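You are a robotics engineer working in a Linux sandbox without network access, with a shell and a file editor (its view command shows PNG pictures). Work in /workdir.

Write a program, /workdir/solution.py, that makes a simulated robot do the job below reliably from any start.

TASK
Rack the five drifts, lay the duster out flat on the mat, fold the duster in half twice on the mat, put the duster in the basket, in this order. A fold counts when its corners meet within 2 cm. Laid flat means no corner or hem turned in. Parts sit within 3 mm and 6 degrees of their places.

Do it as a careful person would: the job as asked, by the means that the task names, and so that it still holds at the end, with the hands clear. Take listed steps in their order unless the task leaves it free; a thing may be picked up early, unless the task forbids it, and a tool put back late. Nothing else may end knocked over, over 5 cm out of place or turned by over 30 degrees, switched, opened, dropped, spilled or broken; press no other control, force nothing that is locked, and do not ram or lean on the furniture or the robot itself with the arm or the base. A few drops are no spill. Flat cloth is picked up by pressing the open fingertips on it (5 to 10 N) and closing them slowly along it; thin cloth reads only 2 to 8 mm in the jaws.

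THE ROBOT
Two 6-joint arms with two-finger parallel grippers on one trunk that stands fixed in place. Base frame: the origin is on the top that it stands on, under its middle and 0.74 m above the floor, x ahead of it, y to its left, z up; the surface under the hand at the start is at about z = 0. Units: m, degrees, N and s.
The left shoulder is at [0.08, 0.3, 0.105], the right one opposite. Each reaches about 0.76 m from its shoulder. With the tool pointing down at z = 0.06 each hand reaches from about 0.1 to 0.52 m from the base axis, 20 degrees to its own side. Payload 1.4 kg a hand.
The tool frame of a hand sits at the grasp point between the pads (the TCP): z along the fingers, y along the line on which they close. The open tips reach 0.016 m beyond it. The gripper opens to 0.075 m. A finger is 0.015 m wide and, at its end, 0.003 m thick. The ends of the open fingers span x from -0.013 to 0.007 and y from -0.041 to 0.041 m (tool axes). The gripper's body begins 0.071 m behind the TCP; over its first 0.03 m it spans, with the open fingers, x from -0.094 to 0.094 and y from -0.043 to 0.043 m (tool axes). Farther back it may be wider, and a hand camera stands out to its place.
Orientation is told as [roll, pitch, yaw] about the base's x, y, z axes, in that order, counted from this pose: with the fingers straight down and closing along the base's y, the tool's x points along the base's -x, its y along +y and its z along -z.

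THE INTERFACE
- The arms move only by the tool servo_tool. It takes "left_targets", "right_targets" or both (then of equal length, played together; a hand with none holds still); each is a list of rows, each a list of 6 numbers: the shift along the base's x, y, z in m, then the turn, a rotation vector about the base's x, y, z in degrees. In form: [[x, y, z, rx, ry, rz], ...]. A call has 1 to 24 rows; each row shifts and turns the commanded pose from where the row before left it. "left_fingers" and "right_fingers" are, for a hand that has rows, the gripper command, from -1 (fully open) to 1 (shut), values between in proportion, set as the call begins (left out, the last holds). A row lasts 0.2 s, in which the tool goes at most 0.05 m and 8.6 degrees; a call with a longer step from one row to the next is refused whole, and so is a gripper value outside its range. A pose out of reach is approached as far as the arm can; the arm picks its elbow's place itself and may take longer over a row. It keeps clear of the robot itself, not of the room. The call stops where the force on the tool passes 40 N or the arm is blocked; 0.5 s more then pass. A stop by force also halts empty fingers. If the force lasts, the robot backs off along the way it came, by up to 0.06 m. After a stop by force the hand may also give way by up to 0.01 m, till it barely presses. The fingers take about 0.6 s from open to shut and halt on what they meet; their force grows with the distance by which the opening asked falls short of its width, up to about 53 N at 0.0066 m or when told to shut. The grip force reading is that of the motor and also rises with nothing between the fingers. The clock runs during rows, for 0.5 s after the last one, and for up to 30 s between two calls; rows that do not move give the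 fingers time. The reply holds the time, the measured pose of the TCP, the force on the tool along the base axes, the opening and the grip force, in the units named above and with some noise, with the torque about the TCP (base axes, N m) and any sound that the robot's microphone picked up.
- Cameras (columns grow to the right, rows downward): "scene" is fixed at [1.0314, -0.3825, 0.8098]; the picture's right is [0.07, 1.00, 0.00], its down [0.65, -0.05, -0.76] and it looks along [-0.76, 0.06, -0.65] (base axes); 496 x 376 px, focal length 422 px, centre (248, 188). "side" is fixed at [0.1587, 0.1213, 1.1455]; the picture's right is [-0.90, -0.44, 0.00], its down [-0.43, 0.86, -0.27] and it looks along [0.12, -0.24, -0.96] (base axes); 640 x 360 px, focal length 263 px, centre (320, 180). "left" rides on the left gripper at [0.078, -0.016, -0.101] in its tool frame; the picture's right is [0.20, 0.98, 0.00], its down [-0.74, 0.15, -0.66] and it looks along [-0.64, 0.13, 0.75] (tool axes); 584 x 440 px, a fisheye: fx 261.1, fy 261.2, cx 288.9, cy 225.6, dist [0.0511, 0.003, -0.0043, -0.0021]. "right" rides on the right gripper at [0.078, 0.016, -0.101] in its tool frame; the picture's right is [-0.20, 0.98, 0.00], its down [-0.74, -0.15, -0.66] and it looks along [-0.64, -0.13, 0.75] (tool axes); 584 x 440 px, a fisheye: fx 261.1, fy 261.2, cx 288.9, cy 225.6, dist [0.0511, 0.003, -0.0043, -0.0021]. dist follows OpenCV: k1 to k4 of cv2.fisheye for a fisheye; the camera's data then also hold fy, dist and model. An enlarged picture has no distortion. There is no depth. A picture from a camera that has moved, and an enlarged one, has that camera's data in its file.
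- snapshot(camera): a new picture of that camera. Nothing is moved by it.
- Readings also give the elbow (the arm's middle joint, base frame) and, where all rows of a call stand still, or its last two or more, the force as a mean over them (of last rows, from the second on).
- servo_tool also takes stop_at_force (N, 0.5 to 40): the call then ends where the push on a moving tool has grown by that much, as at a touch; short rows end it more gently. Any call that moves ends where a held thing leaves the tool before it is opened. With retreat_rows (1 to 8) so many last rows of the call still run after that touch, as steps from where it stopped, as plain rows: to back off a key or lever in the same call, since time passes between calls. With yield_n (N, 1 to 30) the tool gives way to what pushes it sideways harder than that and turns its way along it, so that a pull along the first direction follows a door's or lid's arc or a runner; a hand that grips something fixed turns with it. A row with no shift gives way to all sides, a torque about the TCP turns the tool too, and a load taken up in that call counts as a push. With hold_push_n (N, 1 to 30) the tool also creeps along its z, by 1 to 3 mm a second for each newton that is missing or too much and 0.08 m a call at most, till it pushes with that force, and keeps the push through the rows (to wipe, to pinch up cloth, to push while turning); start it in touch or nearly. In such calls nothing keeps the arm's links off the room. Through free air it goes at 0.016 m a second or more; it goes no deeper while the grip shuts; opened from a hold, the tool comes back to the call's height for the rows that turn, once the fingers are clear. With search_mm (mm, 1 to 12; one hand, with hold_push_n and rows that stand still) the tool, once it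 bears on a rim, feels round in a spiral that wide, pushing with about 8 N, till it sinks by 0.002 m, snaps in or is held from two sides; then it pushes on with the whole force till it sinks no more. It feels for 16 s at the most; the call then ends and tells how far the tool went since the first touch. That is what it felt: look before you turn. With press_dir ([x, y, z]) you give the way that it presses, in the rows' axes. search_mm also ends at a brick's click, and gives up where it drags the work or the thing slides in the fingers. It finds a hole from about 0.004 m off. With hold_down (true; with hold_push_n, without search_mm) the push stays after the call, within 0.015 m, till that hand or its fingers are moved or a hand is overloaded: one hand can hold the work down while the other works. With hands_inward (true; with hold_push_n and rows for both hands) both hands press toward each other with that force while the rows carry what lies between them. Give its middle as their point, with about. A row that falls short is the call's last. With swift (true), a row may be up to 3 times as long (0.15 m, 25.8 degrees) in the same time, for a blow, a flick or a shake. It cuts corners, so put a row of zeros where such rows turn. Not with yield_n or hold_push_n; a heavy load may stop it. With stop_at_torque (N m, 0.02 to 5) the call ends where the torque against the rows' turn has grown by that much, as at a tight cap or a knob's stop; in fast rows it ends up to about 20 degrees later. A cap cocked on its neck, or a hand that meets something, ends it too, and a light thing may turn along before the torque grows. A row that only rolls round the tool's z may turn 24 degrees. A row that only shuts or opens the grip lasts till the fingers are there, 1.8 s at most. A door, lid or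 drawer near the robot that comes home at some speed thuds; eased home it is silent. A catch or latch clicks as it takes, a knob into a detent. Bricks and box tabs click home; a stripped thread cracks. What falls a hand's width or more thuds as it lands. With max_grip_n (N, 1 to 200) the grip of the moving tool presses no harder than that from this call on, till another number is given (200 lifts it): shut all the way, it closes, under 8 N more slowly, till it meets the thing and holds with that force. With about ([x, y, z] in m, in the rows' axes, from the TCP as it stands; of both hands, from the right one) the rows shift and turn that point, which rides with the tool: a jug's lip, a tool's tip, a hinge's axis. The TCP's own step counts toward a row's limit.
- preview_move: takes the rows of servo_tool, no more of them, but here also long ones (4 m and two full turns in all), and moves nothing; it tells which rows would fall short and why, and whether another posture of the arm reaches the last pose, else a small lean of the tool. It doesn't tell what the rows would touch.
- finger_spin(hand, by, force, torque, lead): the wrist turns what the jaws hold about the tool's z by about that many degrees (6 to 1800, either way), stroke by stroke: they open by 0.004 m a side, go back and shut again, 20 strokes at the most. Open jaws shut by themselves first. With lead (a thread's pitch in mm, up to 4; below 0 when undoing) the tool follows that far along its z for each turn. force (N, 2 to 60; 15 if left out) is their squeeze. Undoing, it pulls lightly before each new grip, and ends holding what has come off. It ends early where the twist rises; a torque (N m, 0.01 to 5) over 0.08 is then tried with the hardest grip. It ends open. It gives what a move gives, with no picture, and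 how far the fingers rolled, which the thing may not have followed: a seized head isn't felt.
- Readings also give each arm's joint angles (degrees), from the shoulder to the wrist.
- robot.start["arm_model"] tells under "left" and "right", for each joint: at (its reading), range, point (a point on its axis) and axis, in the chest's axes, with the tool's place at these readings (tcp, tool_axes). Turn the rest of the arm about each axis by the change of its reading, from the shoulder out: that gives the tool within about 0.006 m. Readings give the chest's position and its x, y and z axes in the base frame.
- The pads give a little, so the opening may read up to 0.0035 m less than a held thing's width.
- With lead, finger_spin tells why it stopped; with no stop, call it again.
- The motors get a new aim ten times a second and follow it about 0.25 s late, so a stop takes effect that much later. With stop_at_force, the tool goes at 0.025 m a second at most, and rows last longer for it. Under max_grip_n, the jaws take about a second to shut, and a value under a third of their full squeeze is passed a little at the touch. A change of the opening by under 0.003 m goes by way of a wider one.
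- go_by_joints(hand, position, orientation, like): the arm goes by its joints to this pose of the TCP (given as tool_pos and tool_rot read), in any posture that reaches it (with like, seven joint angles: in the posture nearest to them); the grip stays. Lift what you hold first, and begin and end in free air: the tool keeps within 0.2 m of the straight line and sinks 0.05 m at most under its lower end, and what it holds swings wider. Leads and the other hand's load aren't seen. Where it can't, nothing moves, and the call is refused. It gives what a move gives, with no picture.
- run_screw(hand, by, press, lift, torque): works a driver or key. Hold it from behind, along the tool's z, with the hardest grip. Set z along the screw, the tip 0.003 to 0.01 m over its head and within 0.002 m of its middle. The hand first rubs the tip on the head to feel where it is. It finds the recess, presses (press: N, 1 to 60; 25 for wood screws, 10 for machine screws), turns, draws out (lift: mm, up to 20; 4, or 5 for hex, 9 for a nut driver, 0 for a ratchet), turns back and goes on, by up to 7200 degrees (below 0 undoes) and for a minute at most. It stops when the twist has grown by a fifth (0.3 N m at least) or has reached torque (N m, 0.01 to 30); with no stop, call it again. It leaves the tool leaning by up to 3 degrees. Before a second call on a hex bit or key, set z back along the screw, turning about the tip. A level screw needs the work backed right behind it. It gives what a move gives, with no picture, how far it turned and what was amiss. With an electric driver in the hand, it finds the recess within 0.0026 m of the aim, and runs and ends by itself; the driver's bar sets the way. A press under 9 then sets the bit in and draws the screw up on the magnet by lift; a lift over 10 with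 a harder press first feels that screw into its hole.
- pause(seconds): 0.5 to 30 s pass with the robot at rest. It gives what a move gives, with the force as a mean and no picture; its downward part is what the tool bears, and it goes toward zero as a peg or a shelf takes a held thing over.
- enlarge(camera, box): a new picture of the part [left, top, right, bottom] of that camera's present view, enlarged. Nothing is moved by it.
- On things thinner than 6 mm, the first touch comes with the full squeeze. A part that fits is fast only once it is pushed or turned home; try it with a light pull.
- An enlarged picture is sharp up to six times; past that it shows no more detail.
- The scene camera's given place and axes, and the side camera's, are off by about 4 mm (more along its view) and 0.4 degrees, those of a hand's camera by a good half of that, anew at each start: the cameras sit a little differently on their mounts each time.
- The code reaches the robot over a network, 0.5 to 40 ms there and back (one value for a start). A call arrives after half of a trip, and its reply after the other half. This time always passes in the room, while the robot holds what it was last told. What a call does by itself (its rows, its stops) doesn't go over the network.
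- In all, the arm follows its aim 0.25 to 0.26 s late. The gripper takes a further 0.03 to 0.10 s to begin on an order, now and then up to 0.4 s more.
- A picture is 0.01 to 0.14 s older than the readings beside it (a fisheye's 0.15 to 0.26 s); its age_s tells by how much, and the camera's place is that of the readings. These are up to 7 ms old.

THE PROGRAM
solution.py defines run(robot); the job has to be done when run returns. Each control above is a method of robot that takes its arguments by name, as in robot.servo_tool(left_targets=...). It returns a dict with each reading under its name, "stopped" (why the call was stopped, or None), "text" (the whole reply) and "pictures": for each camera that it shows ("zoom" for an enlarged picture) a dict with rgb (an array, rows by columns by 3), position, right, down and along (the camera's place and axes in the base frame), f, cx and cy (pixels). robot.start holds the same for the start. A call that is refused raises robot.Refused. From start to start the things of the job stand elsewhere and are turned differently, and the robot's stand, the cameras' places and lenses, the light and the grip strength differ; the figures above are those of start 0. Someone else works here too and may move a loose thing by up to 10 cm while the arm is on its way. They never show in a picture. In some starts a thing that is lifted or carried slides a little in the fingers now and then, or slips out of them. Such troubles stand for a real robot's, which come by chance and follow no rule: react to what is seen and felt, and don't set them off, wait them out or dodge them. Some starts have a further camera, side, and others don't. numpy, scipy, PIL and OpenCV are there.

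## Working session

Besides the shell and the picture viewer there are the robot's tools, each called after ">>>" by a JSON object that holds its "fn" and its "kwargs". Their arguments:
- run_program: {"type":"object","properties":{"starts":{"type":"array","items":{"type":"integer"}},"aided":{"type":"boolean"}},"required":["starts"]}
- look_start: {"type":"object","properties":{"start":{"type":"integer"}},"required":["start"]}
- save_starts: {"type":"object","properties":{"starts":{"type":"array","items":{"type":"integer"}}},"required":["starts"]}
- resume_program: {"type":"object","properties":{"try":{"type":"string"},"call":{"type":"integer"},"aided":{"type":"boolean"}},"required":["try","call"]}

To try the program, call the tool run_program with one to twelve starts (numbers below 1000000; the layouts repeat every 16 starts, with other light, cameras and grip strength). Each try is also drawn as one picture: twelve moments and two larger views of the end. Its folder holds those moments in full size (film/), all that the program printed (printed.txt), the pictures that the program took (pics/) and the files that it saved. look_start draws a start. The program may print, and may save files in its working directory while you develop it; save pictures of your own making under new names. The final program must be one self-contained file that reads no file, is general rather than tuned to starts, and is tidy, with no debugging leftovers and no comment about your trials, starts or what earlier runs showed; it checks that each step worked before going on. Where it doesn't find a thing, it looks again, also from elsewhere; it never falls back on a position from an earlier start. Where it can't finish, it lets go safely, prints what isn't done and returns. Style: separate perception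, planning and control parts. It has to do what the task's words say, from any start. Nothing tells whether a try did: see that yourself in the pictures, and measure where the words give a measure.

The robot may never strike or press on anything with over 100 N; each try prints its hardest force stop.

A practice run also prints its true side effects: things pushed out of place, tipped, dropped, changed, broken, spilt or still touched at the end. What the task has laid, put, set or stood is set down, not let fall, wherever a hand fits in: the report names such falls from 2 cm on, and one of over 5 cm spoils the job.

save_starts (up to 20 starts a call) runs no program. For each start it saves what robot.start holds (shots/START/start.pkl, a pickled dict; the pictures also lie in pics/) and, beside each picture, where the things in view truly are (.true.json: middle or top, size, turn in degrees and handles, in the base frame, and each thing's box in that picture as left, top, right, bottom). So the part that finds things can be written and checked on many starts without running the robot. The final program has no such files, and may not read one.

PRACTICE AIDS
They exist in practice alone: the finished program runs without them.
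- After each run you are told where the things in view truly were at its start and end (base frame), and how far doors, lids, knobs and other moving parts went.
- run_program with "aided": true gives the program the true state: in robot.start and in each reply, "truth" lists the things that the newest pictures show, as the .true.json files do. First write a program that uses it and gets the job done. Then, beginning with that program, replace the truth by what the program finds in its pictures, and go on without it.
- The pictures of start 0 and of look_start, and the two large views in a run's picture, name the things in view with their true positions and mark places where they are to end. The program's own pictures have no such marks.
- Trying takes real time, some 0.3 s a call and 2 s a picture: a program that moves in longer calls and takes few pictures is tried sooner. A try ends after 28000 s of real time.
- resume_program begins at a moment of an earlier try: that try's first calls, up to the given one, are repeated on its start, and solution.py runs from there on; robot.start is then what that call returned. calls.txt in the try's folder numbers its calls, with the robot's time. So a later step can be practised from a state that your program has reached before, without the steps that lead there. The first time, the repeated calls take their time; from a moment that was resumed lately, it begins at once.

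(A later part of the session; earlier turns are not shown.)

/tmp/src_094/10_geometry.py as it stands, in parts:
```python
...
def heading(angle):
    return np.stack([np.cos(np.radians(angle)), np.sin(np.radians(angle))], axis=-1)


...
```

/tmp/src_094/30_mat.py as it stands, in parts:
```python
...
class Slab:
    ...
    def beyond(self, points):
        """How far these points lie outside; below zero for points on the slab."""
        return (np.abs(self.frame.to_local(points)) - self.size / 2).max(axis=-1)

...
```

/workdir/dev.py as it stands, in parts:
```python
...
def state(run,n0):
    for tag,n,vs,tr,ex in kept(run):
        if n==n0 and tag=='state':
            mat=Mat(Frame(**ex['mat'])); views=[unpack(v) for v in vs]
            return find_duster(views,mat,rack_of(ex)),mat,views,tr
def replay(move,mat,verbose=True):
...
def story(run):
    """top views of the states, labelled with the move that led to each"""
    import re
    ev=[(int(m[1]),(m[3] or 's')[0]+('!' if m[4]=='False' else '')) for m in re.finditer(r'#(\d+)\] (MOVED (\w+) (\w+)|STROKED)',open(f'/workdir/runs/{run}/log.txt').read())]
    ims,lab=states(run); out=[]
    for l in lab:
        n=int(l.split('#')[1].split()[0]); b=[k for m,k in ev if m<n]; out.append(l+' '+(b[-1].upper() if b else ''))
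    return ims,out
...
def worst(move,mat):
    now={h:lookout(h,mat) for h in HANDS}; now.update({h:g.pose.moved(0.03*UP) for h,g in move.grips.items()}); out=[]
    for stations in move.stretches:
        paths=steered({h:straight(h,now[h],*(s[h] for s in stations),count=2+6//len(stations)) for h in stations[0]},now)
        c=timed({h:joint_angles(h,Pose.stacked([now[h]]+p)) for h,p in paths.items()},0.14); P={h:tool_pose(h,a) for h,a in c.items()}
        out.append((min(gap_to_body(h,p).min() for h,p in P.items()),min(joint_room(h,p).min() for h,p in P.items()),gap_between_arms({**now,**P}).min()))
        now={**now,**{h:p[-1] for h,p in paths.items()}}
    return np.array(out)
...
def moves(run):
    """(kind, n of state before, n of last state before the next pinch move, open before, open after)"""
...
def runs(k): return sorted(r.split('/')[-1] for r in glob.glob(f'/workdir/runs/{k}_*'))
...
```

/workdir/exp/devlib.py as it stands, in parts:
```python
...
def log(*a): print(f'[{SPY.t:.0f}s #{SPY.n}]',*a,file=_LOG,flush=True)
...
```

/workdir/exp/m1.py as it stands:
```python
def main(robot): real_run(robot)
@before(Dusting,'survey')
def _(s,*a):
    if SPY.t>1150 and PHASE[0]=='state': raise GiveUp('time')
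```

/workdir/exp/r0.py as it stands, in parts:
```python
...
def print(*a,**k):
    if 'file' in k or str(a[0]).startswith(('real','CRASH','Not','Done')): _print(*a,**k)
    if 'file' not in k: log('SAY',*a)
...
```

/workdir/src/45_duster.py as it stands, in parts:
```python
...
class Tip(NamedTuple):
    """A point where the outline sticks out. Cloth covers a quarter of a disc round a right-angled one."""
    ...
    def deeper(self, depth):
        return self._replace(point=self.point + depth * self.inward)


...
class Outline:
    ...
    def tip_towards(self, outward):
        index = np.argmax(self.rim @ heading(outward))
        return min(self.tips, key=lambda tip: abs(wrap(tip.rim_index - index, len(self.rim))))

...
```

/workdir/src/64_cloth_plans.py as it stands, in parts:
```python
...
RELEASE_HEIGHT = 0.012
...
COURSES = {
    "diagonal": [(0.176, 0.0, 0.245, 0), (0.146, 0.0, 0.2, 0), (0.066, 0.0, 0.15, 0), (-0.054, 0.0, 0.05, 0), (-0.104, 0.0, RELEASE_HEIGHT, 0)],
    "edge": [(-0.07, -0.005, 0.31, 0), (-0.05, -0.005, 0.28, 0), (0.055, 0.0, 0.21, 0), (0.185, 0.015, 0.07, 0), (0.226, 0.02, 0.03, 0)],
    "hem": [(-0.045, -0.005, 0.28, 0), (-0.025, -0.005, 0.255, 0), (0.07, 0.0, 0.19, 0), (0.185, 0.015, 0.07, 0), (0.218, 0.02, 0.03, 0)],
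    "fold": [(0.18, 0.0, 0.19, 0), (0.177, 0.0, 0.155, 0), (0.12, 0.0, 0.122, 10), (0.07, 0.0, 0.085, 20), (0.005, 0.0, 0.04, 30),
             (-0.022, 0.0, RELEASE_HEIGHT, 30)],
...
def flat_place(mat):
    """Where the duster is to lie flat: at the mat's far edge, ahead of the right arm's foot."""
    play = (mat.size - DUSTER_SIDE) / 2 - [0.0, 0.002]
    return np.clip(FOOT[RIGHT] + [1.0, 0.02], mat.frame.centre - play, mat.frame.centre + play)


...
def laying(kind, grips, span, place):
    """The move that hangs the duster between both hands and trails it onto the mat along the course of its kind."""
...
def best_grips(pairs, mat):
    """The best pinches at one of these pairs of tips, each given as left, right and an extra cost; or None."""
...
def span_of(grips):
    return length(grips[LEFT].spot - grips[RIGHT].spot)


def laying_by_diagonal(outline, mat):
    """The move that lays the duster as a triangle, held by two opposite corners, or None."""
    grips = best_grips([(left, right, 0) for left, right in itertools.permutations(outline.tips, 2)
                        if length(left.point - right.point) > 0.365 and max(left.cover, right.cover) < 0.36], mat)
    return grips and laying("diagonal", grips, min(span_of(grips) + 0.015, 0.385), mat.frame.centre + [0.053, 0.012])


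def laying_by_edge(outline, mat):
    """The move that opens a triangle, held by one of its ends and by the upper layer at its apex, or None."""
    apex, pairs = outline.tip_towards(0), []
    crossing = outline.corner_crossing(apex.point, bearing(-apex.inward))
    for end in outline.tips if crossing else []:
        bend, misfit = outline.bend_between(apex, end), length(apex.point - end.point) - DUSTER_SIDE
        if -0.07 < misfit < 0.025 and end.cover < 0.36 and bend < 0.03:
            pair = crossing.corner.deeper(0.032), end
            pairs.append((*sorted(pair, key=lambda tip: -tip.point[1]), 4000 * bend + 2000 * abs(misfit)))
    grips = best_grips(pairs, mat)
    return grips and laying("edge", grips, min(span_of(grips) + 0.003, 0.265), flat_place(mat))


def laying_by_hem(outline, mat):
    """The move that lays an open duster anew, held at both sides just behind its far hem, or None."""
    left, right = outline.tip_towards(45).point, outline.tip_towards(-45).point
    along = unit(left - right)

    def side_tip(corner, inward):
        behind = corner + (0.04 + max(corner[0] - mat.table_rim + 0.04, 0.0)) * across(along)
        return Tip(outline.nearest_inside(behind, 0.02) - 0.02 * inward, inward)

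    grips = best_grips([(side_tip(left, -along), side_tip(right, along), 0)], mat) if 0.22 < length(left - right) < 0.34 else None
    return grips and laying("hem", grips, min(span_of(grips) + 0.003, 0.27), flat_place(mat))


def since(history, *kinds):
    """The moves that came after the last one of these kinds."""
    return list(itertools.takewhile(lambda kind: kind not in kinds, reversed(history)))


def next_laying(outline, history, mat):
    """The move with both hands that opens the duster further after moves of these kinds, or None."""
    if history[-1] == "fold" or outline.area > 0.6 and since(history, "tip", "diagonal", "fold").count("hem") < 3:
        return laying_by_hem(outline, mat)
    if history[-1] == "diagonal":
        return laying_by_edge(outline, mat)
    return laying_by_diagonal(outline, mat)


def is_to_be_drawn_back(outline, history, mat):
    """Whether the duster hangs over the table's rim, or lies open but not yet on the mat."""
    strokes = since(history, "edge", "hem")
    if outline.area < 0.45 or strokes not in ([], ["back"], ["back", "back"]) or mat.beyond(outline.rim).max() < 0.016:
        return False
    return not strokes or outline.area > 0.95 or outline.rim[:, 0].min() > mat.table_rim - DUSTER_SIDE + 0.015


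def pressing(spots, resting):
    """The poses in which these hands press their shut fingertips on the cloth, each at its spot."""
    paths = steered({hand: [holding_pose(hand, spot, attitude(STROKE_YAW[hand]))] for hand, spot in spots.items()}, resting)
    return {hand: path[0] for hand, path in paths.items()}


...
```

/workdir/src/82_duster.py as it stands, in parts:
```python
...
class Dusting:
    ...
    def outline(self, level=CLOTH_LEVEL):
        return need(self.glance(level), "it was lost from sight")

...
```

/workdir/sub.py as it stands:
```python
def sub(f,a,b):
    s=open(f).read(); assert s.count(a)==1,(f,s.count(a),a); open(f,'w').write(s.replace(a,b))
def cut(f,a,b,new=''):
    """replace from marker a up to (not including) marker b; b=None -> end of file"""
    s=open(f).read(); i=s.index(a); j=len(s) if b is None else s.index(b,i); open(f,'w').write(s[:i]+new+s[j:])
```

View /workdir/my/m.png

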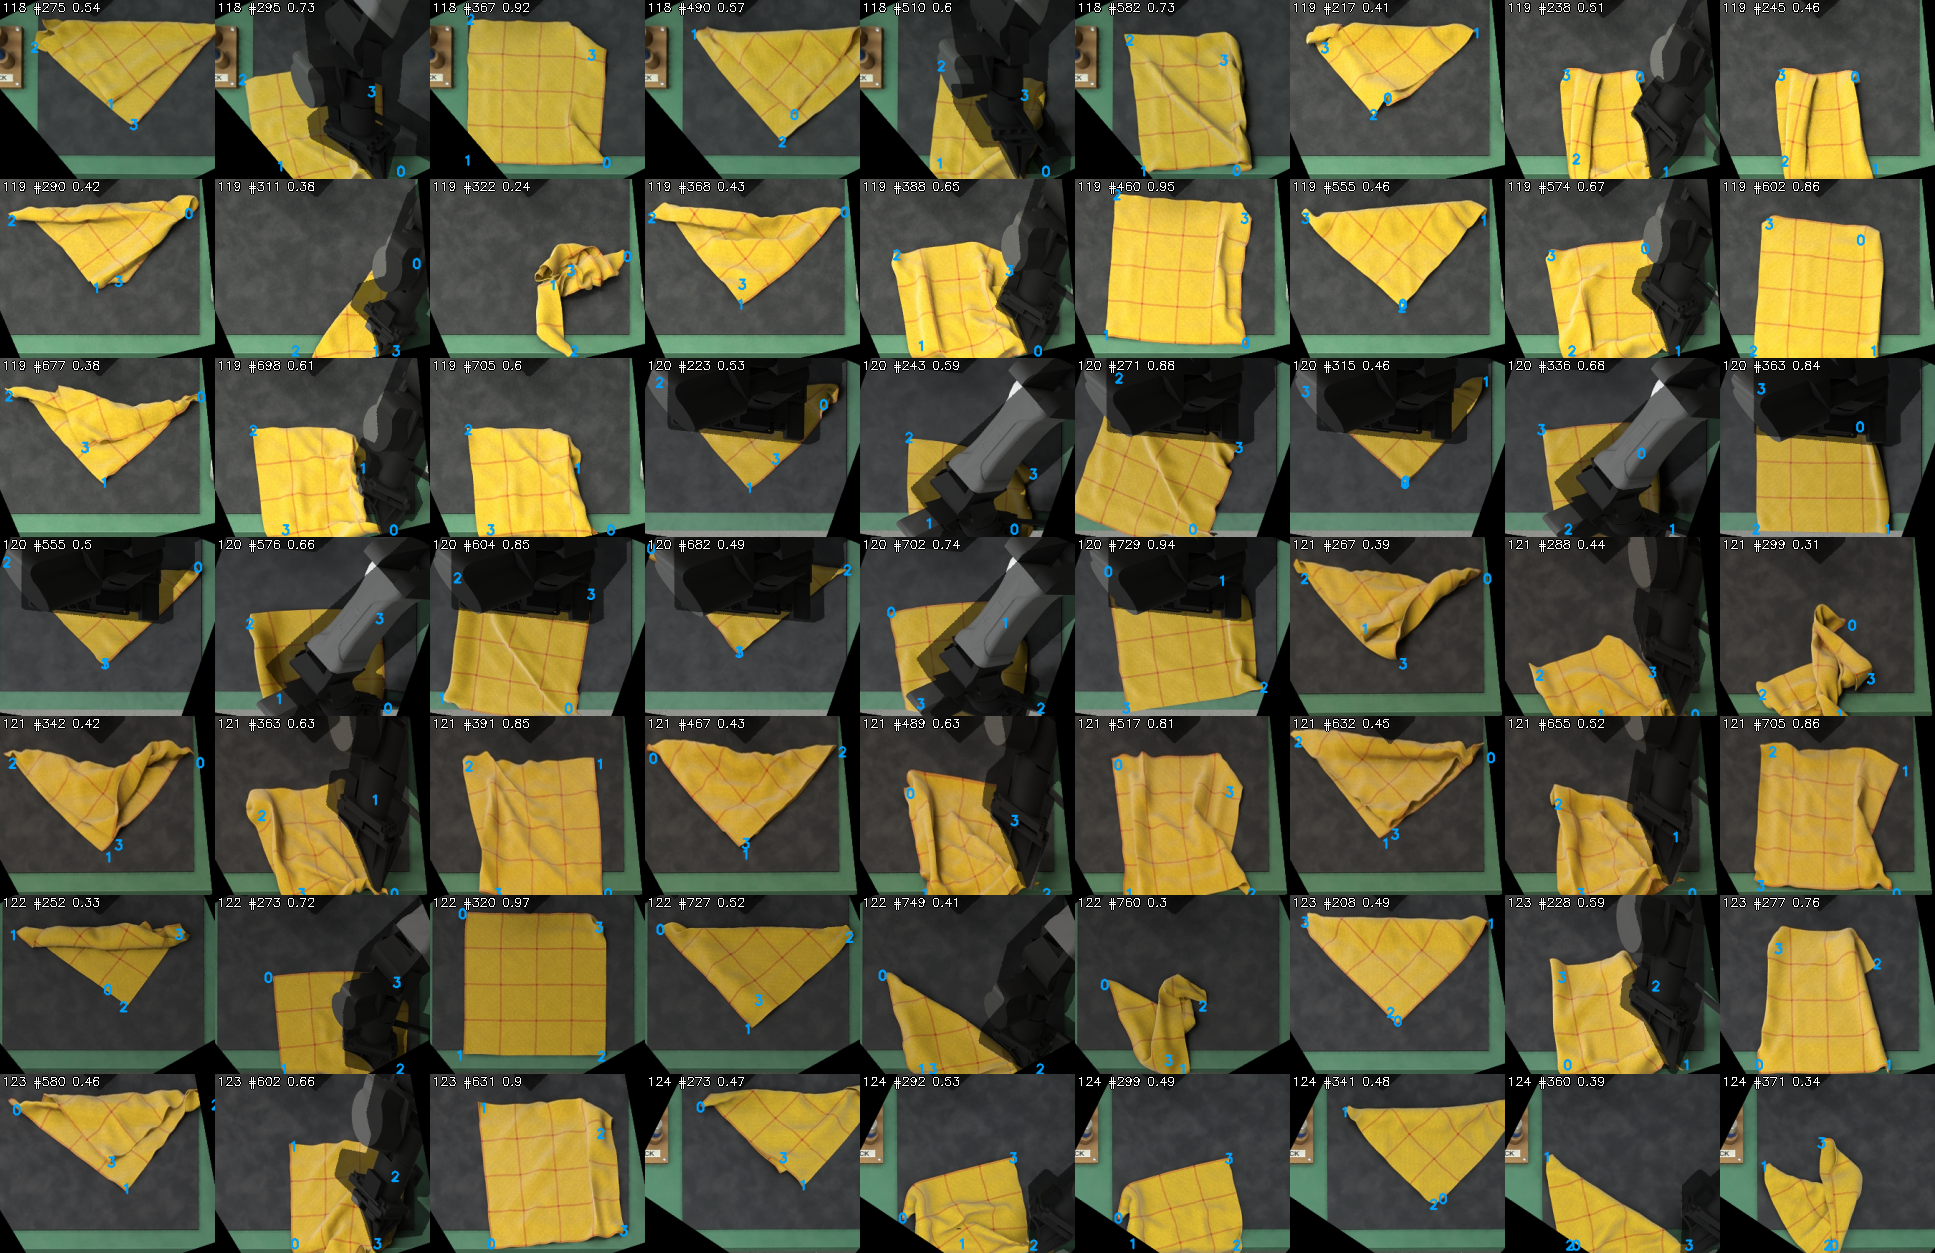

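```bash
cd /workdir; cp -r src /tmp/src_137
python3 - <<'EOF'
from sub import *
f='src/64_cloth_plans.py'
cut(f,'    "diagonal": [','    "fold": [','''    "diagonal": [(-0.1, -0.01, 0.29, 0), (-0.085, -0.01, 0.24, 0), (-0.005, -0.01, 0.16, 0), (0.105, -0.01, 0.05, 0), (0.14, -0.01, RELEASE_HEIGHT, 0)],
    "edge": [(-0.07, -0.005, 0.335, 0), (-0.052, -0.005, 0.28, 0), (0.055, 0.0, 0.21, 0), (0.185, 0.015, 0.07, 0), (0.222, 0.02, 0.03, 0)],
    "hem": [(-0.07, -0.005, 0.295, 0), (-0.052, -0.005, 0.265, 0), (0.05, 0.0, 0.195, 0), (0.18, 0.015, 0.07, 0), (0.214, 0.02, 0.03, 0)],
''')
sub(f,'mat.frame.centre + [0.053, 0.012])','flat_place(mat))')
sub(f,'outline.tip_towards(0), []','outline.tip_towards(180), []')
sub(f,'laying("edge", grips, min(span_of(grips) + 0.003, 0.265)','laying("edge", grips, min(span_of(grips) + 0.01, 0.265)')
sub(f,'laying("hem", grips, min(span_of(grips) + 0.003, 0.27)','laying("hem", grips, min(span_of(grips) + 0.01, 0.272)')
sub(f,'.count("hem") < 3:','.count("hem") < (5 if outline.area > 0.97 else 3):')
cut(f,'def is_to_be_drawn_back','def pressing','''def is_to_be_drawn_back(outline, history, mat):
    """Whether the duster hangs over the table's rim, or lies open but not yet on the mat."""
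    return since(history, "edge", "hem") in ([], ["back"], ["back", "back"]) and outline.area > 0.4 and mat.beyond(outline.rim).max() > 0.016


''')
EOF
python3 - <<'EOF'
from dev import *
import re
for run in runs('093'):
    txt=open(f'runs/{run}/log.txt').read()
    W=re.findall(r'MOVED edge.*?shut (\{.*?\})',txt,re.S)
    M=[a for k,b,a in moves(run) if k=='edge']
    print(run[9:],[(re.findall(r'\(([\d.]+)',w),a[0][1]) for w,a in zip(W,M)])
k=0
for run in runs('093'):
    for kind,b,a in moves(run)[:5]:
        if kind in('diagonal',):
            o,mat,views,tr=state(run,b[0]); m=laying_by_diagonal(o,mat); print(run[9:],'D',worst(m,mat).round(3).tolist())
            p=flat_place(mat); 
            left=Tip(p+[0.14,0.195],heading(-110),0.2); apex=Tip(p+[-0.085,-0.01],heading(0),0.25).deeper(0.032)
            g=best_grips([(left,apex,0)],mat); m=laying('edge',g,0.25,p); print('   E',{h:(round(x.yaw),round(x.cost)) for h,x in g.items()},worst(m,mat).round(3).tolist()); break
replay(m,mat)
EOF
```

```text
118 [(['0.003', '0.0022'], 0.73), (['0.0022', '0.0022'], 0.6)]
119 [(['0.003', '0.0024'], 0.51), (['0.0036', '0.0024'], 0.38), (['0.0024', '0.0024'], 0.65), (['0.0027', '0.003'], 0.67), (['0.003', '0.0027'], 0.61)]
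120 [(['0.0069', '0.0023'], 0.59), (['0.0032', '0.0032'], 0.68), (['0.0034', '0.0023'], 0.66), (['0.0023', '0.0019'], 0.74)]
121 [(['0.003', '0.0021'], 0.44), (['0.0021', '0.0029'], 0.63), (['0.0023', '0.0021'], 0.63), (['0.0029', '0.0021'], 0.52)]
122 [(['0.0019', '0.0022'], 0.72), (['0.0033', '0.0018'], 0.41)]
123 [(['0.0025', '0.0025'], 0.59), (['0.0025', '0.0025'], 0.66)]
124 [(['0.0026', '0.002'], 0.53), (['0.0023', '0.0026'], 0.39), (['0.0023', '0.0033'], 0.57), (['0.002', '0.0023'], 0.71)]
125 [(['0.0031', '0.0021'], 0.65), (['0.0018', '0.0023'], 0.66)]
126 [(['0.0029', '0.0013'], 0.53)]
127 [(['0.0027', '0.0021'], 0.6), (['0.003', '0.0038'], 0.39), (['0.0023', '0.0022'], 0.66)]
128 [(['0.003', '0.002'], 0.66), (['0.0023', '0.0036'], 0.38), (['0.0023', '0.0023'], 0.71)]
129 [(['0.0025', '0.0025'], 0.69), (['0.0021', '0.0023'], 0.67), (['0.0023', '0.0025'], 0.65)]
118 D [[0.052, 7.875, 0.127], [0.055, 7.929, 0.124]]
   E {'left': (-110, 29), 'right': (-20, 45)} [[0.029, 6.798, 0.079], [0.078, 6.918, 0.091]]
119 D [[0.052, 9.04, 0.081], [0.055, 8.589, 0.079]]
   E {'left': (-110, 33), 'right': (-30, 50)} [[0.032, 6.522, 0.088], [0.079, 7.591, 0.094]]
120 D [[0.061, 9.906, 0.088], [0.064, 9.534, 0.094]]
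   E {'left': (-110, 33), 'right': (-40, 49)} [[0.033, 6.992, 0.085], [0.076, 6.849, 0.101]]
121 D [[0.06, 9.289, 0.089], [0.063, 8.797, 0.084]]
   E {'left': (-110, 29), 'right': (-50, 55)} [[0.036, 6.576, 0.091], [0.062, 7.0, 0.105]]
122 D [[0.052, 9.384, 0.083], [0.06, 8.889, 0.08]]
   E {'left': (-110, 33), 'right': (-30, 50)} [[0.031, 6.53, 0.088], [0.075, 7.268, 0.093]]
123 D [[0.059, 7.01, 0.09], [0.061, 8.475, 0.089]]
   E {'left': (-110, 33), 'right': (-20, 44)} [[0.031, 6.971, 0.073], [0.082, 7.951, 0.085]]
124 D [[0.039, 6.622, 0.083], [0.041, 7.714, 0.087]]
   E {'left': (-110, 33), 'right': (-20, 45)} [[0.029, 6.97, 0.083], [0.079, 7.635, 0.091]]
125 D [[0.045, 9.012, 0.077], [0.05, 7.742, 0.076]]
   E {'left': (-110, 33), 'right': (-30, 50)} [[0.031, 6.74, 0.088], [0.075, 7.395, 0.093]]
127 D [[0.053, 8.305, 0.088], [0.058, 8.769, 0.087]]
   E {'left': (-110, 29), 'right': (-30, 50)} [[0.031, 6.324, 0.083], [0.071, 7.0, 0.099]]
128 D [[0.035, 8.588, 0.109], [0.042, 8.136, 0.119]]
   E {'left': (-110, 29), 'right': (-50, 51)} [[0.038, 6.731, 0.09], [0.064, 7.13, 0.106]]
129 D [[0.04, 9.581, 0.1], [0.043, 7.151, 0.113]]
   E {'left': (-110, 33), 'right': (-30, 50)} [[0.031, 6.385, 0.088], [0.075, 7.215, 0.093]]
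l [ 0.39 -0.11  0.07] [ 46  44  55  60  66 -57] b0.182 r [ 0.24 -0.3   0.06] [ -9  -4 120  71  85  23] b0.034 gap 0.112
l [ 0.38 -0.11  0.09] [ 50  39  59  58  74 -53] b0.169 r [ 0.24 -0.3   0.09] [-10 -12 119  74  87  23] b0.033 gap 0.103
l [ 0.37 -0.11  0.12] [ 53  35  59  58  83 -49] b0.155 r [ 0.24 -0.31  0.12] [-12 -18 117  76  88  24] b0.035 gap 0.095
l [ 0.37 -0.11  0.15] [ 57  33  56  60  92 -45] b0.140 r [ 0.23 -0.32  0.15] [-13 -24 113  79  89  24] b0.039 gap 0.088
l [ 0.35 -0.12  0.18] [ 59  29  57  60  91 -39] b0.135 r [ 0.23 -0.33  0.18] [-12 -28 108  81  93  17] b0.032 gap 0.089
l [ 0.33 -0.12  0.22] [ 61  25  57  60  90 -33] b0.127 r [ 0.22 -0.34  0.22] [-11 -34 104  81  96   9] b0.031 gap 0.093
l [ 0.31 -0.13  0.25] [ 63  22  56  59  91 -27] b0.120 r [ 0.22 -0.36  0.25] [-11 -37  99  82  98   0] b0.037 gap 0.099
l [ 0.29 -0.13  0.28] [ 65  19  54  59  92 -21] b0.110 r [ 0.21 -0.37  0.28] [-14 -38  94  81  97 -11] b0.052 gap 0.101
l [ 0.26 -0.14  0.3 ] [ 67  19  50  61  91 -15] b0.103 r [ 0.21 -0.38  0.3 ] [-11 -39  93  82 103 -14] b0.058 gap 0.096
l [ 0.24 -0.15  0.31] [69 19 48 62 90 -9] b0.094 r [ 0.21 -0.39  0.31] [ -7 -40  92  81 109 -18] b0.065 gap 0.093
l [ 0.22 -0.15  0.32] [70 20 45 63 90 -3] b0.085 r [ 0.2  -0.4   0.32] [ -5 -40  91  81 113 -23] b0.075 gap 0.094
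l [ 0.2  -0.16  0.34] [72 20 43 63 90  4] b0.071 r [ 0.2  -0.41  0.34] [ -5 -39  89  81 116 -28] b0.084 gap 0.091

l [ 0.21 -0.16  0.32] [72 19 47 62 90  3] b0.077 r [ 0.21 -0.41  0.32] [-10 -39  92  80 110 -30] b0.088 gap 0.094
l [ 0.21 -0.16  0.3 ] [71 19 51 60 90  2] b0.082 r [ 0.21 -0.41  0.3 ] [-14 -37  94  79 106 -31] b0.088 gap 0.097
l [ 0.22 -0.16  0.28] [71 19 54 59 90  2] b0.086 r [ 0.22 -0.41  0.28] [-17 -36  97  79 102 -32] b0.088 gap 0.098
l [ 0.25 -0.16  0.26] [67 22 54 58 90 -2] b0.101 r [ 0.25 -0.41  0.26] [-17 -26  95  78  99 -30] b0.087 gap 0.103
l [ 0.29 -0.16  0.23] [64 26 54 57 90 -5] b0.116 r [ 0.29 -0.41  0.23] [-17 -15  91  79  95 -29] b0.088 gap 0.110
l [ 0.33 -0.15  0.21] [61 30 51 56 91 -9] b0.128 r [ 0.33 -0.4   0.21] [-17  -3  84  81  92 -28] b0.090 gap 0.116
l [ 0.37 -0.15  0.16] [ 57  34  55  51  90 -13] b0.144 r [ 0.37 -0.4   0.16] [-14   7  84  75  92 -25] b0.100 gap 0.113
l [ 0.41 -0.15  0.12] [ 53  41  54  47  90 -16] b0.158 r [ 0.41 -0.4   0.12] [-12  19  80  71  91 -23] b0.112 gap 0.110
l [ 0.46 -0.14  0.07] [ 50  50  48  46  91 -20] b0.170 r [ 0.46 -0.39  0.07] [-11  33  69  71  90 -22] b0.118 gap 0.108
l [ 0.47 -0.14  0.06] [ 49  52  47  45  91 -21] b0.175 r [ 0.47 -0.39  0.06] [-10  39  63  73  90 -21] b0.114 gap 0.109
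l [ 0.48 -0.14  0.04] [ 48  55  45  44  91 -21] b0.181 r [ 0.48 -0.39  0.04] [-10  45  56  77  90 -21] b0.104 gap 0.110
l [ 0.49 -0.13  0.03] [ 47  57  43  43  91 -22] b0.185 r [ 0.49 -0.38  0.03] [ -9  52  47  81  90 -20] b0.091 gap 0.111
```

```bash
cd /workdir; sed -i 's/SPY.t>1150/SPY.t>750/' exp/m1.py; ./mk r0 g0 k0 w0 m1; timeout 200 python3 fake.py 3 SKIP=1 2>&1 | tail -3
```

```text
Not done: racking the drifts and folding the duster and putting it in the basket (not all the drifts would go in).
real 71 cpu 71
```

>>> {"fn": "run_program", "kwargs": {"starts": [130,131,132,133,134,135,136,137,138,139,140,141], "aided": true}}

```text
start 130: the program ran to its end; ended at 756 s after 504 calls; force stops 0; side effects: none; picture: runs/138_start130/film.png
truly, at the start (base frame, m): red bearing drift middle [0.355, -0.641, 0.025], turned 169.0 degrees; purple bearing drift middle [0.279, -0.804, 0.025], turned -100.0 degrees; blue bearing drift middle [0.417, -0.64, 0.025], turned -56.0 degrees; green bearing drift middle [0.401, -0.736, 0.025], turned -115.0 degrees; orange bearing drift middle [0.352, -0.593, 0.025], turned -52.0 degrees; duster middle [0.257, -0.333, 0.027], its own corners [[0.227, -0.379, 0.005], [0.162, -0.323, 0.005], [0.284, -0.336, 0.065], [0.33, -0.383, 0.004]], 20% lying open; mat top [0.22, -0.3, 0.003], turned 90.0 degrees; cloth basket top [0.294, 0.088, 0.004], turned 102.0 degrees; basket middle [0.294, 0.088, 0.02], turned 102.0 degrees; clipboard middle [-0.105, -0.72, 0.009], turned 176.0 degrees
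truly, at the end (base frame, m): red bearing drift middle [0.227, -0.683, 0.033], turned 148.0 degrees; purple bearing drift middle [0.227, -0.635, 0.033], turned -95.0 degrees; blue bearing drift middle [0.227, -0.587, 0.033], turned -76.0 degrees; green bearing drift middle [0.175, -0.663, 0.033], turned -140.0 degrees; orange bearing drift middle [0.175, -0.607, 0.033], turned -61.0 degrees; duster middle [0.296, -0.328, 0.013], its own corners [[0.319, -0.518, 0.004], [0.284, -0.404, 0.013], [0.23, -0.118, 0.004], [0.26, -0.393, 0.004]], 32% lying open; mat top [0.22, -0.3, 0.003], turned 90.0 degrees; cloth basket top [0.294, 0.088, 0.004], turned 102.0 degrees; basket middle [0.294, 0.088, 0.02], turned 102.0 degrees
Not done: folding the duster and putting it in the basket (time).
real 957 cpu 51

start 131: the program ran to its end; ended at 770 s after 549 calls; force stops 0; side effects: none; picture: runs/138_start131/film.png
truly, at the start (base frame, m): red bearing drift middle [0.142, -0.749, 0.025], turned 68.0 degrees; purple bearing drift middle [0.263, -0.545, 0.025], turned 133.0 degrees; blue bearing drift middle [0.328, -0.695, 0.025], turned 106.0 degrees; green bearing drift middle [0.339, -0.584, 0.025], turned 28.0 degrees; orange bearing drift middle [0.39, -0.81, 0.025], turned 121.0 degrees; duster middle [0.247, -0.269, 0.029], its own corners [[0.202, -0.308, 0.004], [0.167, -0.231, 0.004], [0.257, -0.293, 0.075], [0.284, -0.364, 0.004]], 19% lying open; mat top [0.22, -0.3, 0.003], turned 90.0 degrees; cloth basket top [0.209, 0.075, 0.004], turned 82.0 degrees; basket middle [0.209, 0.075, 0.02], turned 82.0 degrees
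truly, at the end (base frame, m): red bearing drift middle [0.227, -0.683, 0.033], turned 83.0 degrees; purple bearing drift middle [0.227, -0.635, 0.033], turned 119.0 degrees; blue bearing drift middle [0.227, -0.587, 0.033], turned 94.0 degrees; green bearing drift middle [0.175, -0.663, 0.033], turned -2.0 degrees; orange bearing drift middle [0.175, -0.607, 0.033], turned 107.0 degrees; duster middle [0.396, -0.284, -0.011], its own corners [[0.257, -0.349, 0.012], [0.258, -0.142, 0.004], [0.475, -0.139, -0.097], [0.496, -0.35, -0.086]], 59% lying open; mat top [0.22, -0.3, 0.003], turned 90.0 degrees; cloth basket top [0.209, 0.075, 0.004], turned 82.0 degrees; basket middle [0.209, 0.075, 0.02], turned 82.0 degrees
Not done: folding the duster and putting it in the basket (time).
real 958 cpu 58

start 132: the program ran to its end; ended at 768 s after 546 calls; force stops 0; side effects: none; picture: runs/138_start132/film.png
truly, at the start (base frame, m): red bearing drift middle [0.337, -0.773, 0.025], turned 100.0 degrees; purple bearing drift middle [0.346, -0.63, 0.025], turned 178.0 degrees; blue bearing drift middle [0.218, -0.753, 0.025], turned -60.0 degrees; green bearing drift middle [0.292, -0.538, 0.025], turned 98.0 degrees; orange bearing drift middle [0.405, -0.636, 0.025], turned 157.0 degrees; duster middle [0.253, -0.253, 0.022], its own corners [[0.199, -0.311, 0.004], [0.143, -0.248, 0.004], [0.315, -0.22, 0.004], [0.318, -0.32, 0.008]], 25% lying open; mat top [0.22, -0.3, 0.003], turned 90.0 degrees; cloth basket top [0.266, 0.083, 0.004], turned 102.0 degrees; clipboard middle [-0.105, -0.72, 0.009], turned 176.0 degrees; basket middle [0.266, 0.083, 0.02], turned 102.0 degrees
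truly, at the end (base frame, m): red bearing drift middle [0.227, -0.683, 0.033], turned 96.0 degrees; purple bearing drift middle [0.227, -0.635, 0.033], turned 150.0 degrees; blue bearing drift middle [0.227, -0.587, 0.033], turned -50.0 degrees; green bearing drift middle [0.175, -0.663, 0.033], turned 69.0 degrees; orange bearing drift middle [0.175, -0.607, 0.033], turned 125.0 degrees; duster middle [0.286, -0.292, 0.004], its own corners [[0.44, -0.13, 0.01], [0.155, -0.157, 0.004], [0.134, -0.448, 0.021], [0.444, -0.446, 0.006]], 100% lying open; mat top [0.22, -0.3, 0.003], turned 90.0 degrees; cloth basket top [0.266, 0.083, 0.004], turned 102.0 degrees; basket middle [0.266, 0.083, 0.02], turned 102.0 degrees; clipboard middle [-0.105, -0.72, 0.009], turned 176.0 degrees
Not done: folding the duster and putting it in the basket (time).
real 920 cpu 57

start 133: the program ran to its end; ended at 766 s after 518 calls; force stops 0; side effects: none; picture: runs/138_start133/film.png
truly, at the start (base frame, m): red bearing drift middle [0.303, -0.796, 0.025], turned 114.0 degrees; purple bearing drift middle [0.31, -0.596, 0.025], turned 24.0 degrees; blue bearing drift middle [0.359, -0.728, 0.025], turned 174.0 degrees; green bearing drift middle [0.236, -0.771, 0.025], turned -70.0 degrees; orange bearing drift middle [0.414, -0.582, 0.025], turned -89.0 degrees; duster middle [0.223, -0.235, 0.024], its own corners [[0.18, -0.305, 0.004], [0.126, -0.223, 0.006], [0.292, -0.244, 0.032], [0.317, -0.277, 0.02]], 20% lying open; mat top [0.22, -0.3, 0.003], turned 90.0 degrees; cloth basket top [0.271, 0.073, 0.004], turned 88.0 degrees; basket middle [0.271, 0.073, 0.02], turned 88.0 degrees
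truly, at the end (base frame, m): red bearing drift middle [0.227, -0.683, 0.033], turned 112.0 degrees; purple bearing drift middle [0.227, -0.635, 0.033], turned 9.0 degrees; blue bearing drift middle [0.227, -0.587, 0.033], turned 164.0 degrees; green bearing drift middle [0.175, -0.663, 0.033], turned -70.0 degrees; orange bearing drift middle [0.175, -0.607, 0.033], turned -118.0 degrees; duster middle [0.288, -0.312, 0.004], its own corners [[0.436, -0.478, 0.004], [0.451, -0.174, 0.001], [0.14, -0.143, 0.007], [0.119, -0.452, 0.012]], 100% lying open; mat top [0.22, -0.3, 0.003], turned 90.0 degrees; cloth basket top [0.271, 0.073, 0.004], turned 88.0 degrees; basket middle [0.271, 0.073, 0.02], turned 88.0 degrees; clipboard middle [-0.105, -0.72, 0.009], turned 176.0 degrees
Not done: folding the duster and putting it in the basket (time).
real 867 cpu 50

start 134: the program ran to its end; ended at 788 s after 537 calls; force stops 0; side effects: none; picture: runs/138_start134/film.png
truly, at the start (base frame, m): red bearing drift middle [0.347, -0.655, 0.025], turned -113.0 degrees; purple bearing drift middle [0.392, -0.455, 0.025], turned -76.0 degrees; blue bearing drift middle [0.327, -0.498, 0.025], turned 173.0 degrees; green bearing drift middle [0.408, -0.546, 0.025], turned 87.0 degrees; orange bearing drift middle [0.295, -0.696, 0.025], turned -63.0 degrees; duster middle [0.183, -0.155, 0.027], its own corners [[0.144, -0.205, 0.004], [0.087, -0.149, 0.005], [0.217, -0.168, 0.067], [0.267, -0.205, 0.004]], 19% lying open; mat top [0.22, -0.2, 0.003], turned 90.0 degrees; cloth basket top [0.261, 0.221, 0.004], turned 83.0 degrees; basket middle [0.261, 0.221, 0.02], turned 83.0 degrees; clipboard middle [-0.105, -0.62, 0.009], turned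 176.0 degrees
truly, at the end (base frame, m): red bearing drift middle [0.227, -0.583, 0.033], turned -122.0 degrees; purple bearing drift middle [0.227, -0.535, 0.033], turned -102.0 degrees; blue bearing drift middle [0.227, -0.487, 0.033], turned 163.0 degrees; green bearing drift middle [0.175, -0.563, 0.033], turned 60.0 degrees; orange bearing drift middle [0.175, -0.507, 0.033], turned -51.0 degrees; duster middle [0.411, -0.245, -0.01], its own corners [[0.466, -0.099, 0.007], [0.316, -0.137, 0.004], [0.281, -0.41, 0.007], [0.489, -0.364, -0.108]], 61% lying open; mat top [0.22, -0.2, 0.003], turned 90.0 degrees; cloth basket top [0.261, 0.221, 0.004], turned 83.0 degrees; basket middle [0.261, 0.221, 0.02], turned 83.0 degrees
Not done: folding the duster and putting it in the basket (time).
real 994 cpu 53

start 135: the program ran to its end; ended at 779 s after 528 calls; force stops 0; side effects: none; picture: runs/138_start135/film.png
truly, at the start (base frame, m): red bearing drift middle [0.347, -0.56, 0.025], turned 130.0 degrees; purple bearing drift middle [0.372, -0.752, 0.025], turned -35.0 degrees; blue bearing drift middle [0.418, -0.669, 0.025], turned 62.0 degrees; green bearing drift middle [0.333, -0.615, 0.025], turned 160.0 degrees; orange bearing drift middle [0.417, -0.615, 0.025], turned -80.0 degrees; duster middle [0.264, -0.302, 0.027], its own corners [[0.213, -0.345, 0.004], [0.167, -0.27, 0.004], [0.298, -0.322, 0.059], [0.32, -0.386, 0.004]], 19% lying open; mat top [0.22, -0.3, 0.003], turned 90.0 degrees; cloth basket top [0.292, 0.094, 0.004], turned 69.0 degrees; basket middle [0.292, 0.094, 0.02], turned 69.0 degrees; clipboard middle [-0.105, -0.72, 0.009], turned 176.0 degrees
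truly, at the end (base frame, m): red bearing drift middle [0.227, -0.683, 0.033], turned 169.0 degrees; purple bearing drift middle [0.227, -0.635, 0.033], turned -39.0 degrees; blue bearing drift middle [0.227, -0.587, 0.033], turned 51.0 degrees; green bearing drift middle [0.175, -0.663, 0.033], turned 141.0 degrees; orange bearing drift middle [0.175, -0.607, 0.033], turned -100.0 degrees; duster middle [0.304, -0.292, 0.005], its own corners [[0.139, -0.157, 0.01], [0.148, -0.38, 0.024], [0.451, -0.355, 0.003], [0.455, -0.137, 0.008]], 82% lying open; mat top [0.22, -0.3, 0.003], turned 90.0 degrees; cloth basket top [0.292, 0.094, 0.004], turned 69.0 degrees; basket middle [0.292, 0.094, 0.02], turned 69.0 degrees; clipboard middle [-0.105, -0.72, 0.009], turned 176.0 degrees
Not done: folding the duster and putting it in the basket (time).
real 987 cpu 57

start 136: the program ran to its end; ended at 768 s after 541 calls; force stops 0; side effects: none; picture: runs/138_start136/film.png
truly, at the start (base frame, m): red bearing drift middle [0.335, -0.569, 0.025], turned -78.0 degrees; purple bearing drift middle [0.354, -0.695, 0.025], turned -18.0 degrees; blue bearing drift middle [0.277, -0.449, 0.028], turned -157.0 degrees; green bearing drift middle [0.41, -0.701, 0.025], turned 49.0 degrees; orange bearing drift middle [0.33, -0.614, 0.025], turned -172.0 degrees; duster middle [0.234, -0.252, 0.028], its own corners [[0.201, -0.309, 0.004], [0.139, -0.246, 0.004], [0.286, -0.221, 0.004], [0.314, -0.307, 0.004]], 20% lying open; mat top [0.22, -0.3, 0.003], turned 90.0 degrees; cloth basket top [0.259, 0.119, 0.004], turned 99.0 degrees; basket middle [0.259, 0.119, 0.02], turned 99.0 degrees; clipboard middle [-0.105, -0.72, 0.009], turned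 176.0 degrees
truly, at the end (base frame, m): red bearing drift middle [0.227, -0.683, 0.033], turned -173.0 degrees; purple bearing drift middle [0.227, -0.635, 0.033], turned -33.0 degrees; blue bearing drift middle [0.227, -0.587, 0.033], turned -177.0 degrees; green bearing drift middle [0.175, -0.663, 0.033], turned 24.0 degrees; orange bearing drift middle [0.175, -0.607, 0.033], turned 169.0 degrees; duster middle [0.257, -0.288, 0.014], its own corners [[0.319, -0.471, 0.01], [0.18, -0.377, 0.004], [0.171, -0.084, 0.018], [0.23, -0.367, 0.028]], 39% lying open; mat top [0.22, -0.3, 0.003], turned 90.0 degrees; cloth basket top [0.259, 0.119, 0.004], turned 99.0 degrees; basket middle [0.259, 0.119, 0.02], turned 99.0 degrees
Not done: folding the duster and putting it in the basket (time).
real 979 cpu 58

start 137: the program ran to its end; ended at 761 s after 554 calls; force stops 0; side effects: none; picture: runs/138_start137/film.png
truly, at the start (base frame, m): red bearing drift middle [0.321, -0.608, 0.025], turned 85.0 degrees; purple bearing drift middle [0.447, -0.515, 0.025], turned -67.0 degrees; blue bearing drift middle [0.366, -0.578, 0.025], turned 33.0 degrees; green bearing drift middle [0.379, -0.647, 0.025], turned 105.0 degrees; orange bearing drift middle [0.342, -0.735, 0.025], turned 169.0 degrees; duster middle [0.233, -0.328, 0.027], its own corners [[0.194, -0.378, 0.004], [0.131, -0.325, 0.004], [0.254, -0.334, 0.063], [0.293, -0.399, 0.008]], 20% lying open; mat top [0.22, -0.3, 0.003], turned 90.0 degrees; cloth basket top [0.21, 0.082, 0.004], turned 98.0 degrees; clipboard middle [-0.105, -0.72, 0.009], turned 176.0 degrees; basket middle [0.21, 0.082, 0.02], turned 98.0 degrees
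truly, at the end (base frame, m): red bearing drift middle [0.227, -0.683, 0.033], turned 131.0 degrees; purple bearing drift middle [0.227, -0.635, 0.033], turned -102.0 degrees; blue bearing drift middle [0.227, -0.587, 0.033], turned 13.0 degrees; green bearing drift middle [0.175, -0.663, 0.033], turned 80.0 degrees; orange bearing drift middle [0.175, -0.607, 0.033], turned 158.0 degrees; duster middle [0.26, -0.21, 0.018], its own corners [[0.187, -0.214, 0.004], [0.186, -0.194, 0.022], [0.209, -0.27, 0.008], [0.266, -0.24, 0.005]], 22% lying open; mat top [0.22, -0.3, 0.003], turned 90.0 degrees; cloth basket top [0.21, 0.082, 0.004], turned 98.0 degrees; basket middle [0.21, 0.082, 0.02], turned 98.0 degrees
Not done: folding the duster and putting it in the basket (time).
real 979 cpu 56

start 138: the program ran to its end; ended at 517 s after 392 calls; force stops 0; side effects: none; picture: runs/138_start138/film.png
truly, at the start (base frame, m): red bearing drift middle [0.448, -0.59, 0.025], turned -13.0 degrees; purple bearing drift middle [0.331, -0.599, 0.025], turned 35.0 degrees; blue bearing drift middle [0.282, -0.725, 0.025], turned -172.0 degrees; green bearing drift middle [0.322, -0.54, 0.025], turned 99.0 degrees; orange bearing drift middle [0.421, -0.654, 0.025], turned 47.0 degrees; duster middle [0.21, -0.313, 0.023], its own corners [[0.149, -0.327, 0.005], [0.118, -0.255, 0.009], [0.226, -0.354, 0.048], [0.298, -0.379, 0.004]], 23% lying open; mat top [0.22, -0.3, 0.003], turned 90.0 degrees; cloth basket top [0.304, 0.116, 0.004], turned 77.0 degrees; basket middle [0.304, 0.116, 0.02], turned 77.0 degrees; clipboard middle [-0.105, -0.72, 0.009], turned 176.0 degrees
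truly, at the end (base frame, m): red bearing drift middle [0.227, -0.683, 0.033], turned -37.0 degrees; purple bearing drift middle [0.227, -0.635, 0.033], turned 70.0 degrees; blue bearing drift middle [0.227, -0.587, 0.033], turned -173.0 degrees; green bearing drift middle [0.175, -0.663, 0.033], turned 64.0 degrees; orange bearing drift middle [0.175, -0.607, 0.033], turned 17.0 degrees; duster middle [0.312, 0.137, 0.009], its own corners [[0.385, 0.06, 0.006], [0.389, 0.064, 0.009], [0.386, 0.062, 0.011], [0.38, 0.062, 0.005]], 25% lying open; mat top [0.22, -0.3, 0.003], turned 90.0 degrees; cloth basket top [0.304, 0.116, 0.004], turned 77.0 degrees
Done: the drifts are racked and the folded duster lies in the basket.
real 631 cpu 44

start 139: the program ran to its end; ended at 776 s after 528 calls; force stops 0; side effects: none; picture: runs/138_start139/film.png
truly, at the start (base frame, m): red bearing drift middle [0.42, -0.56, 0.025], turned -47.0 degrees; purple bearing drift middle [0.298, -0.74, 0.025], turned -6.0 degrees; blue bearing drift middle [0.316, -0.566, 0.025], turned -155.0 degrees; green bearing drift middle [0.371, -0.598, 0.025], turned 57.0 degrees; orange bearing drift middle [0.255, -0.798, 0.025], turned 53.0 degrees; duster middle [0.265, -0.317, 0.025], its own corners [[0.241, -0.38, 0.004], [0.163, -0.333, 0.006], [0.313, -0.314, 0.06], [0.337, -0.383, 0.004]], 21% lying open; mat top [0.22, -0.3, 0.003], turned 90.0 degrees; cloth basket top [0.289, 0.095, 0.004], turned 95.0 degrees; clipboard middle [-0.105, -0.72, 0.009], turned 176.0 degrees; basket middle [0.289, 0.095, 0.02], turned 95.0 degrees
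truly, at the end (base frame, m): red bearing drift middle [0.227, -0.683, 0.033], turned -72.0 degrees; purple bearing drift middle [0.227, -0.635, 0.033], turned -11.0 degrees; blue bearing drift middle [0.227, -0.587, 0.033], turned -164.0 degrees; green bearing drift middle [0.175, -0.663, 0.033], turned 32.0 degrees; orange bearing drift middle [0.175, -0.607, 0.033], turned 54.0 degrees; duster middle [0.308, -0.283, 0.005], its own corners [[0.453, -0.349, 0.003], [0.466, -0.132, 0.005], [0.152, -0.134, 0.004], [0.171, -0.436, 0.013]], 87% lying open; mat top [0.22, -0.3, 0.003], turned 90.0 degrees; cloth basket top [0.289, 0.095, 0.004], turned 95.0 degrees; basket middle [0.289, 0.095, 0.02], turned 95.0 degrees; clipboard middle [-0.105, -0.72, 0.009], turned 176.0 degrees
Not done: folding the duster and putting it in the basket (time).
real 973 cpu 57

start 140: the program ran to its end; ended at 796 s after 559 calls; force stops 0; side effects: none; picture: runs/138_start140/film.png
truly, at the start (base frame, m): red bearing drift middle [0.376, -0.644, 0.025], turned -73.0 degrees; purple bearing drift middle [0.321, -0.573, 0.025], turned -1.0 degrees; blue bearing drift middle [0.424, -0.529, 0.025], turned 56.0 degrees; green bearing drift middle [0.321, -0.679, 0.025], turned -110.0 degrees; orange bearing drift middle [0.365, -0.491, 0.025], turned -39.0 degrees; duster middle [0.256, -0.183, 0.028], its own corners [[0.224, -0.23, 0.004], [0.162, -0.176, 0.007], [0.288, -0.205, 0.061], [0.322, -0.246, 0.004]], 18% lying open; mat top [0.22, -0.2, 0.003], turned 90.0 degrees; cloth basket top [0.308, 0.207, 0.004], turned 91.0 degrees; basket middle [0.308, 0.207, 0.02], turned 91.0 degrees; clipboard middle [-0.105, -0.62, 0.009], turned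 176.0 degrees
truly, at the end (base frame, m): red bearing drift middle [0.227, -0.583, 0.033], turned -82.0 degrees; purple bearing drift middle [0.227, -0.535, 0.033], turned -6.0 degrees; blue bearing drift middle [0.227, -0.487, 0.033], turned 27.0 degrees; green bearing drift middle [0.175, -0.563, 0.033], turned -115.0 degrees; orange bearing drift middle [0.175, -0.507, 0.033], turned -70.0 degrees; duster middle [0.442, -0.238, -0.035], its own corners [[0.492, -0.27, -0.21], [0.484, -0.143, -0.058], [0.254, -0.24, 0.013], [0.483, -0.225, -0.064]], 24% lying open; mat top [0.22, -0.2, 0.003], turned 90.0 degrees; cloth basket top [0.308, 0.207, 0.004], turned 91.0 degrees; basket middle [0.308, 0.207, 0.02], turned 91.0 degrees
Not done: folding the duster and putting it in the basket (time).
real 1032 cpu 57

start 141: the program ran to its end; ended at 756 s after 534 calls; force stops 1, the hardest at 40 N; side effects: none; picture: runs/138_start141/film.png
truly, at the start (base frame, m): red bearing drift middle [0.354, -0.624, 0.025], turned 160.0 degrees; purple bearing drift middle [0.26, -0.84, 0.025], turned 168.0 degrees; blue bearing drift middle [0.406, -0.551, 0.025], turned -128.0 degrees; green bearing drift middle [0.391, -0.76, 0.025], turned 11.0 degrees; orange bearing drift middle [0.344, -0.836, 0.025], turned -136.0 degrees; duster middle [0.3, -0.301, 0.023], its own corners [[0.257, -0.351, 0.004], [0.2, -0.288, 0.007], [0.382, -0.311, 0.004], [0.365, -0.356, 0.006]], 21% lying open; mat top [0.22, -0.3, 0.003], turned 90.0 degrees; cloth basket top [0.285, 0.118, 0.004], turned 52.0 degrees; basket middle [0.285, 0.118, 0.02], turned 52.0 degrees
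truly, at the end (base frame, m): red bearing drift middle [0.227, -0.683, 0.033], turned 145.0 degrees; purple bearing drift middle [0.227, -0.635, 0.033], turned 152.0 degrees; blue bearing drift middle [0.227, -0.587, 0.033], turned -136.0 degrees; green bearing drift middle [0.175, -0.663, 0.033], turned -11.0 degrees; orange bearing drift middle [0.175, -0.607, 0.033], turned -139.0 degrees; duster middle [0.286, -0.29, 0.006], its own corners [[0.432, -0.422, 0.004], [0.148, -0.435, 0.004], [0.126, -0.157, 0.004], [0.435, -0.137, 0.02]], 89% lying open; mat top [0.22, -0.3, 0.003], turned 90.0 degrees; cloth basket top [0.285, 0.118, 0.004], turned 52.0 degrees; basket middle [0.285, 0.118, 0.02], turned 52.0 degrees; clipboard middle [-0.105, -0.72, 0.009], turned 176.0 degrees
Not done: folding the duster and putting it in the basket (time).
real 859 cpu 53
```

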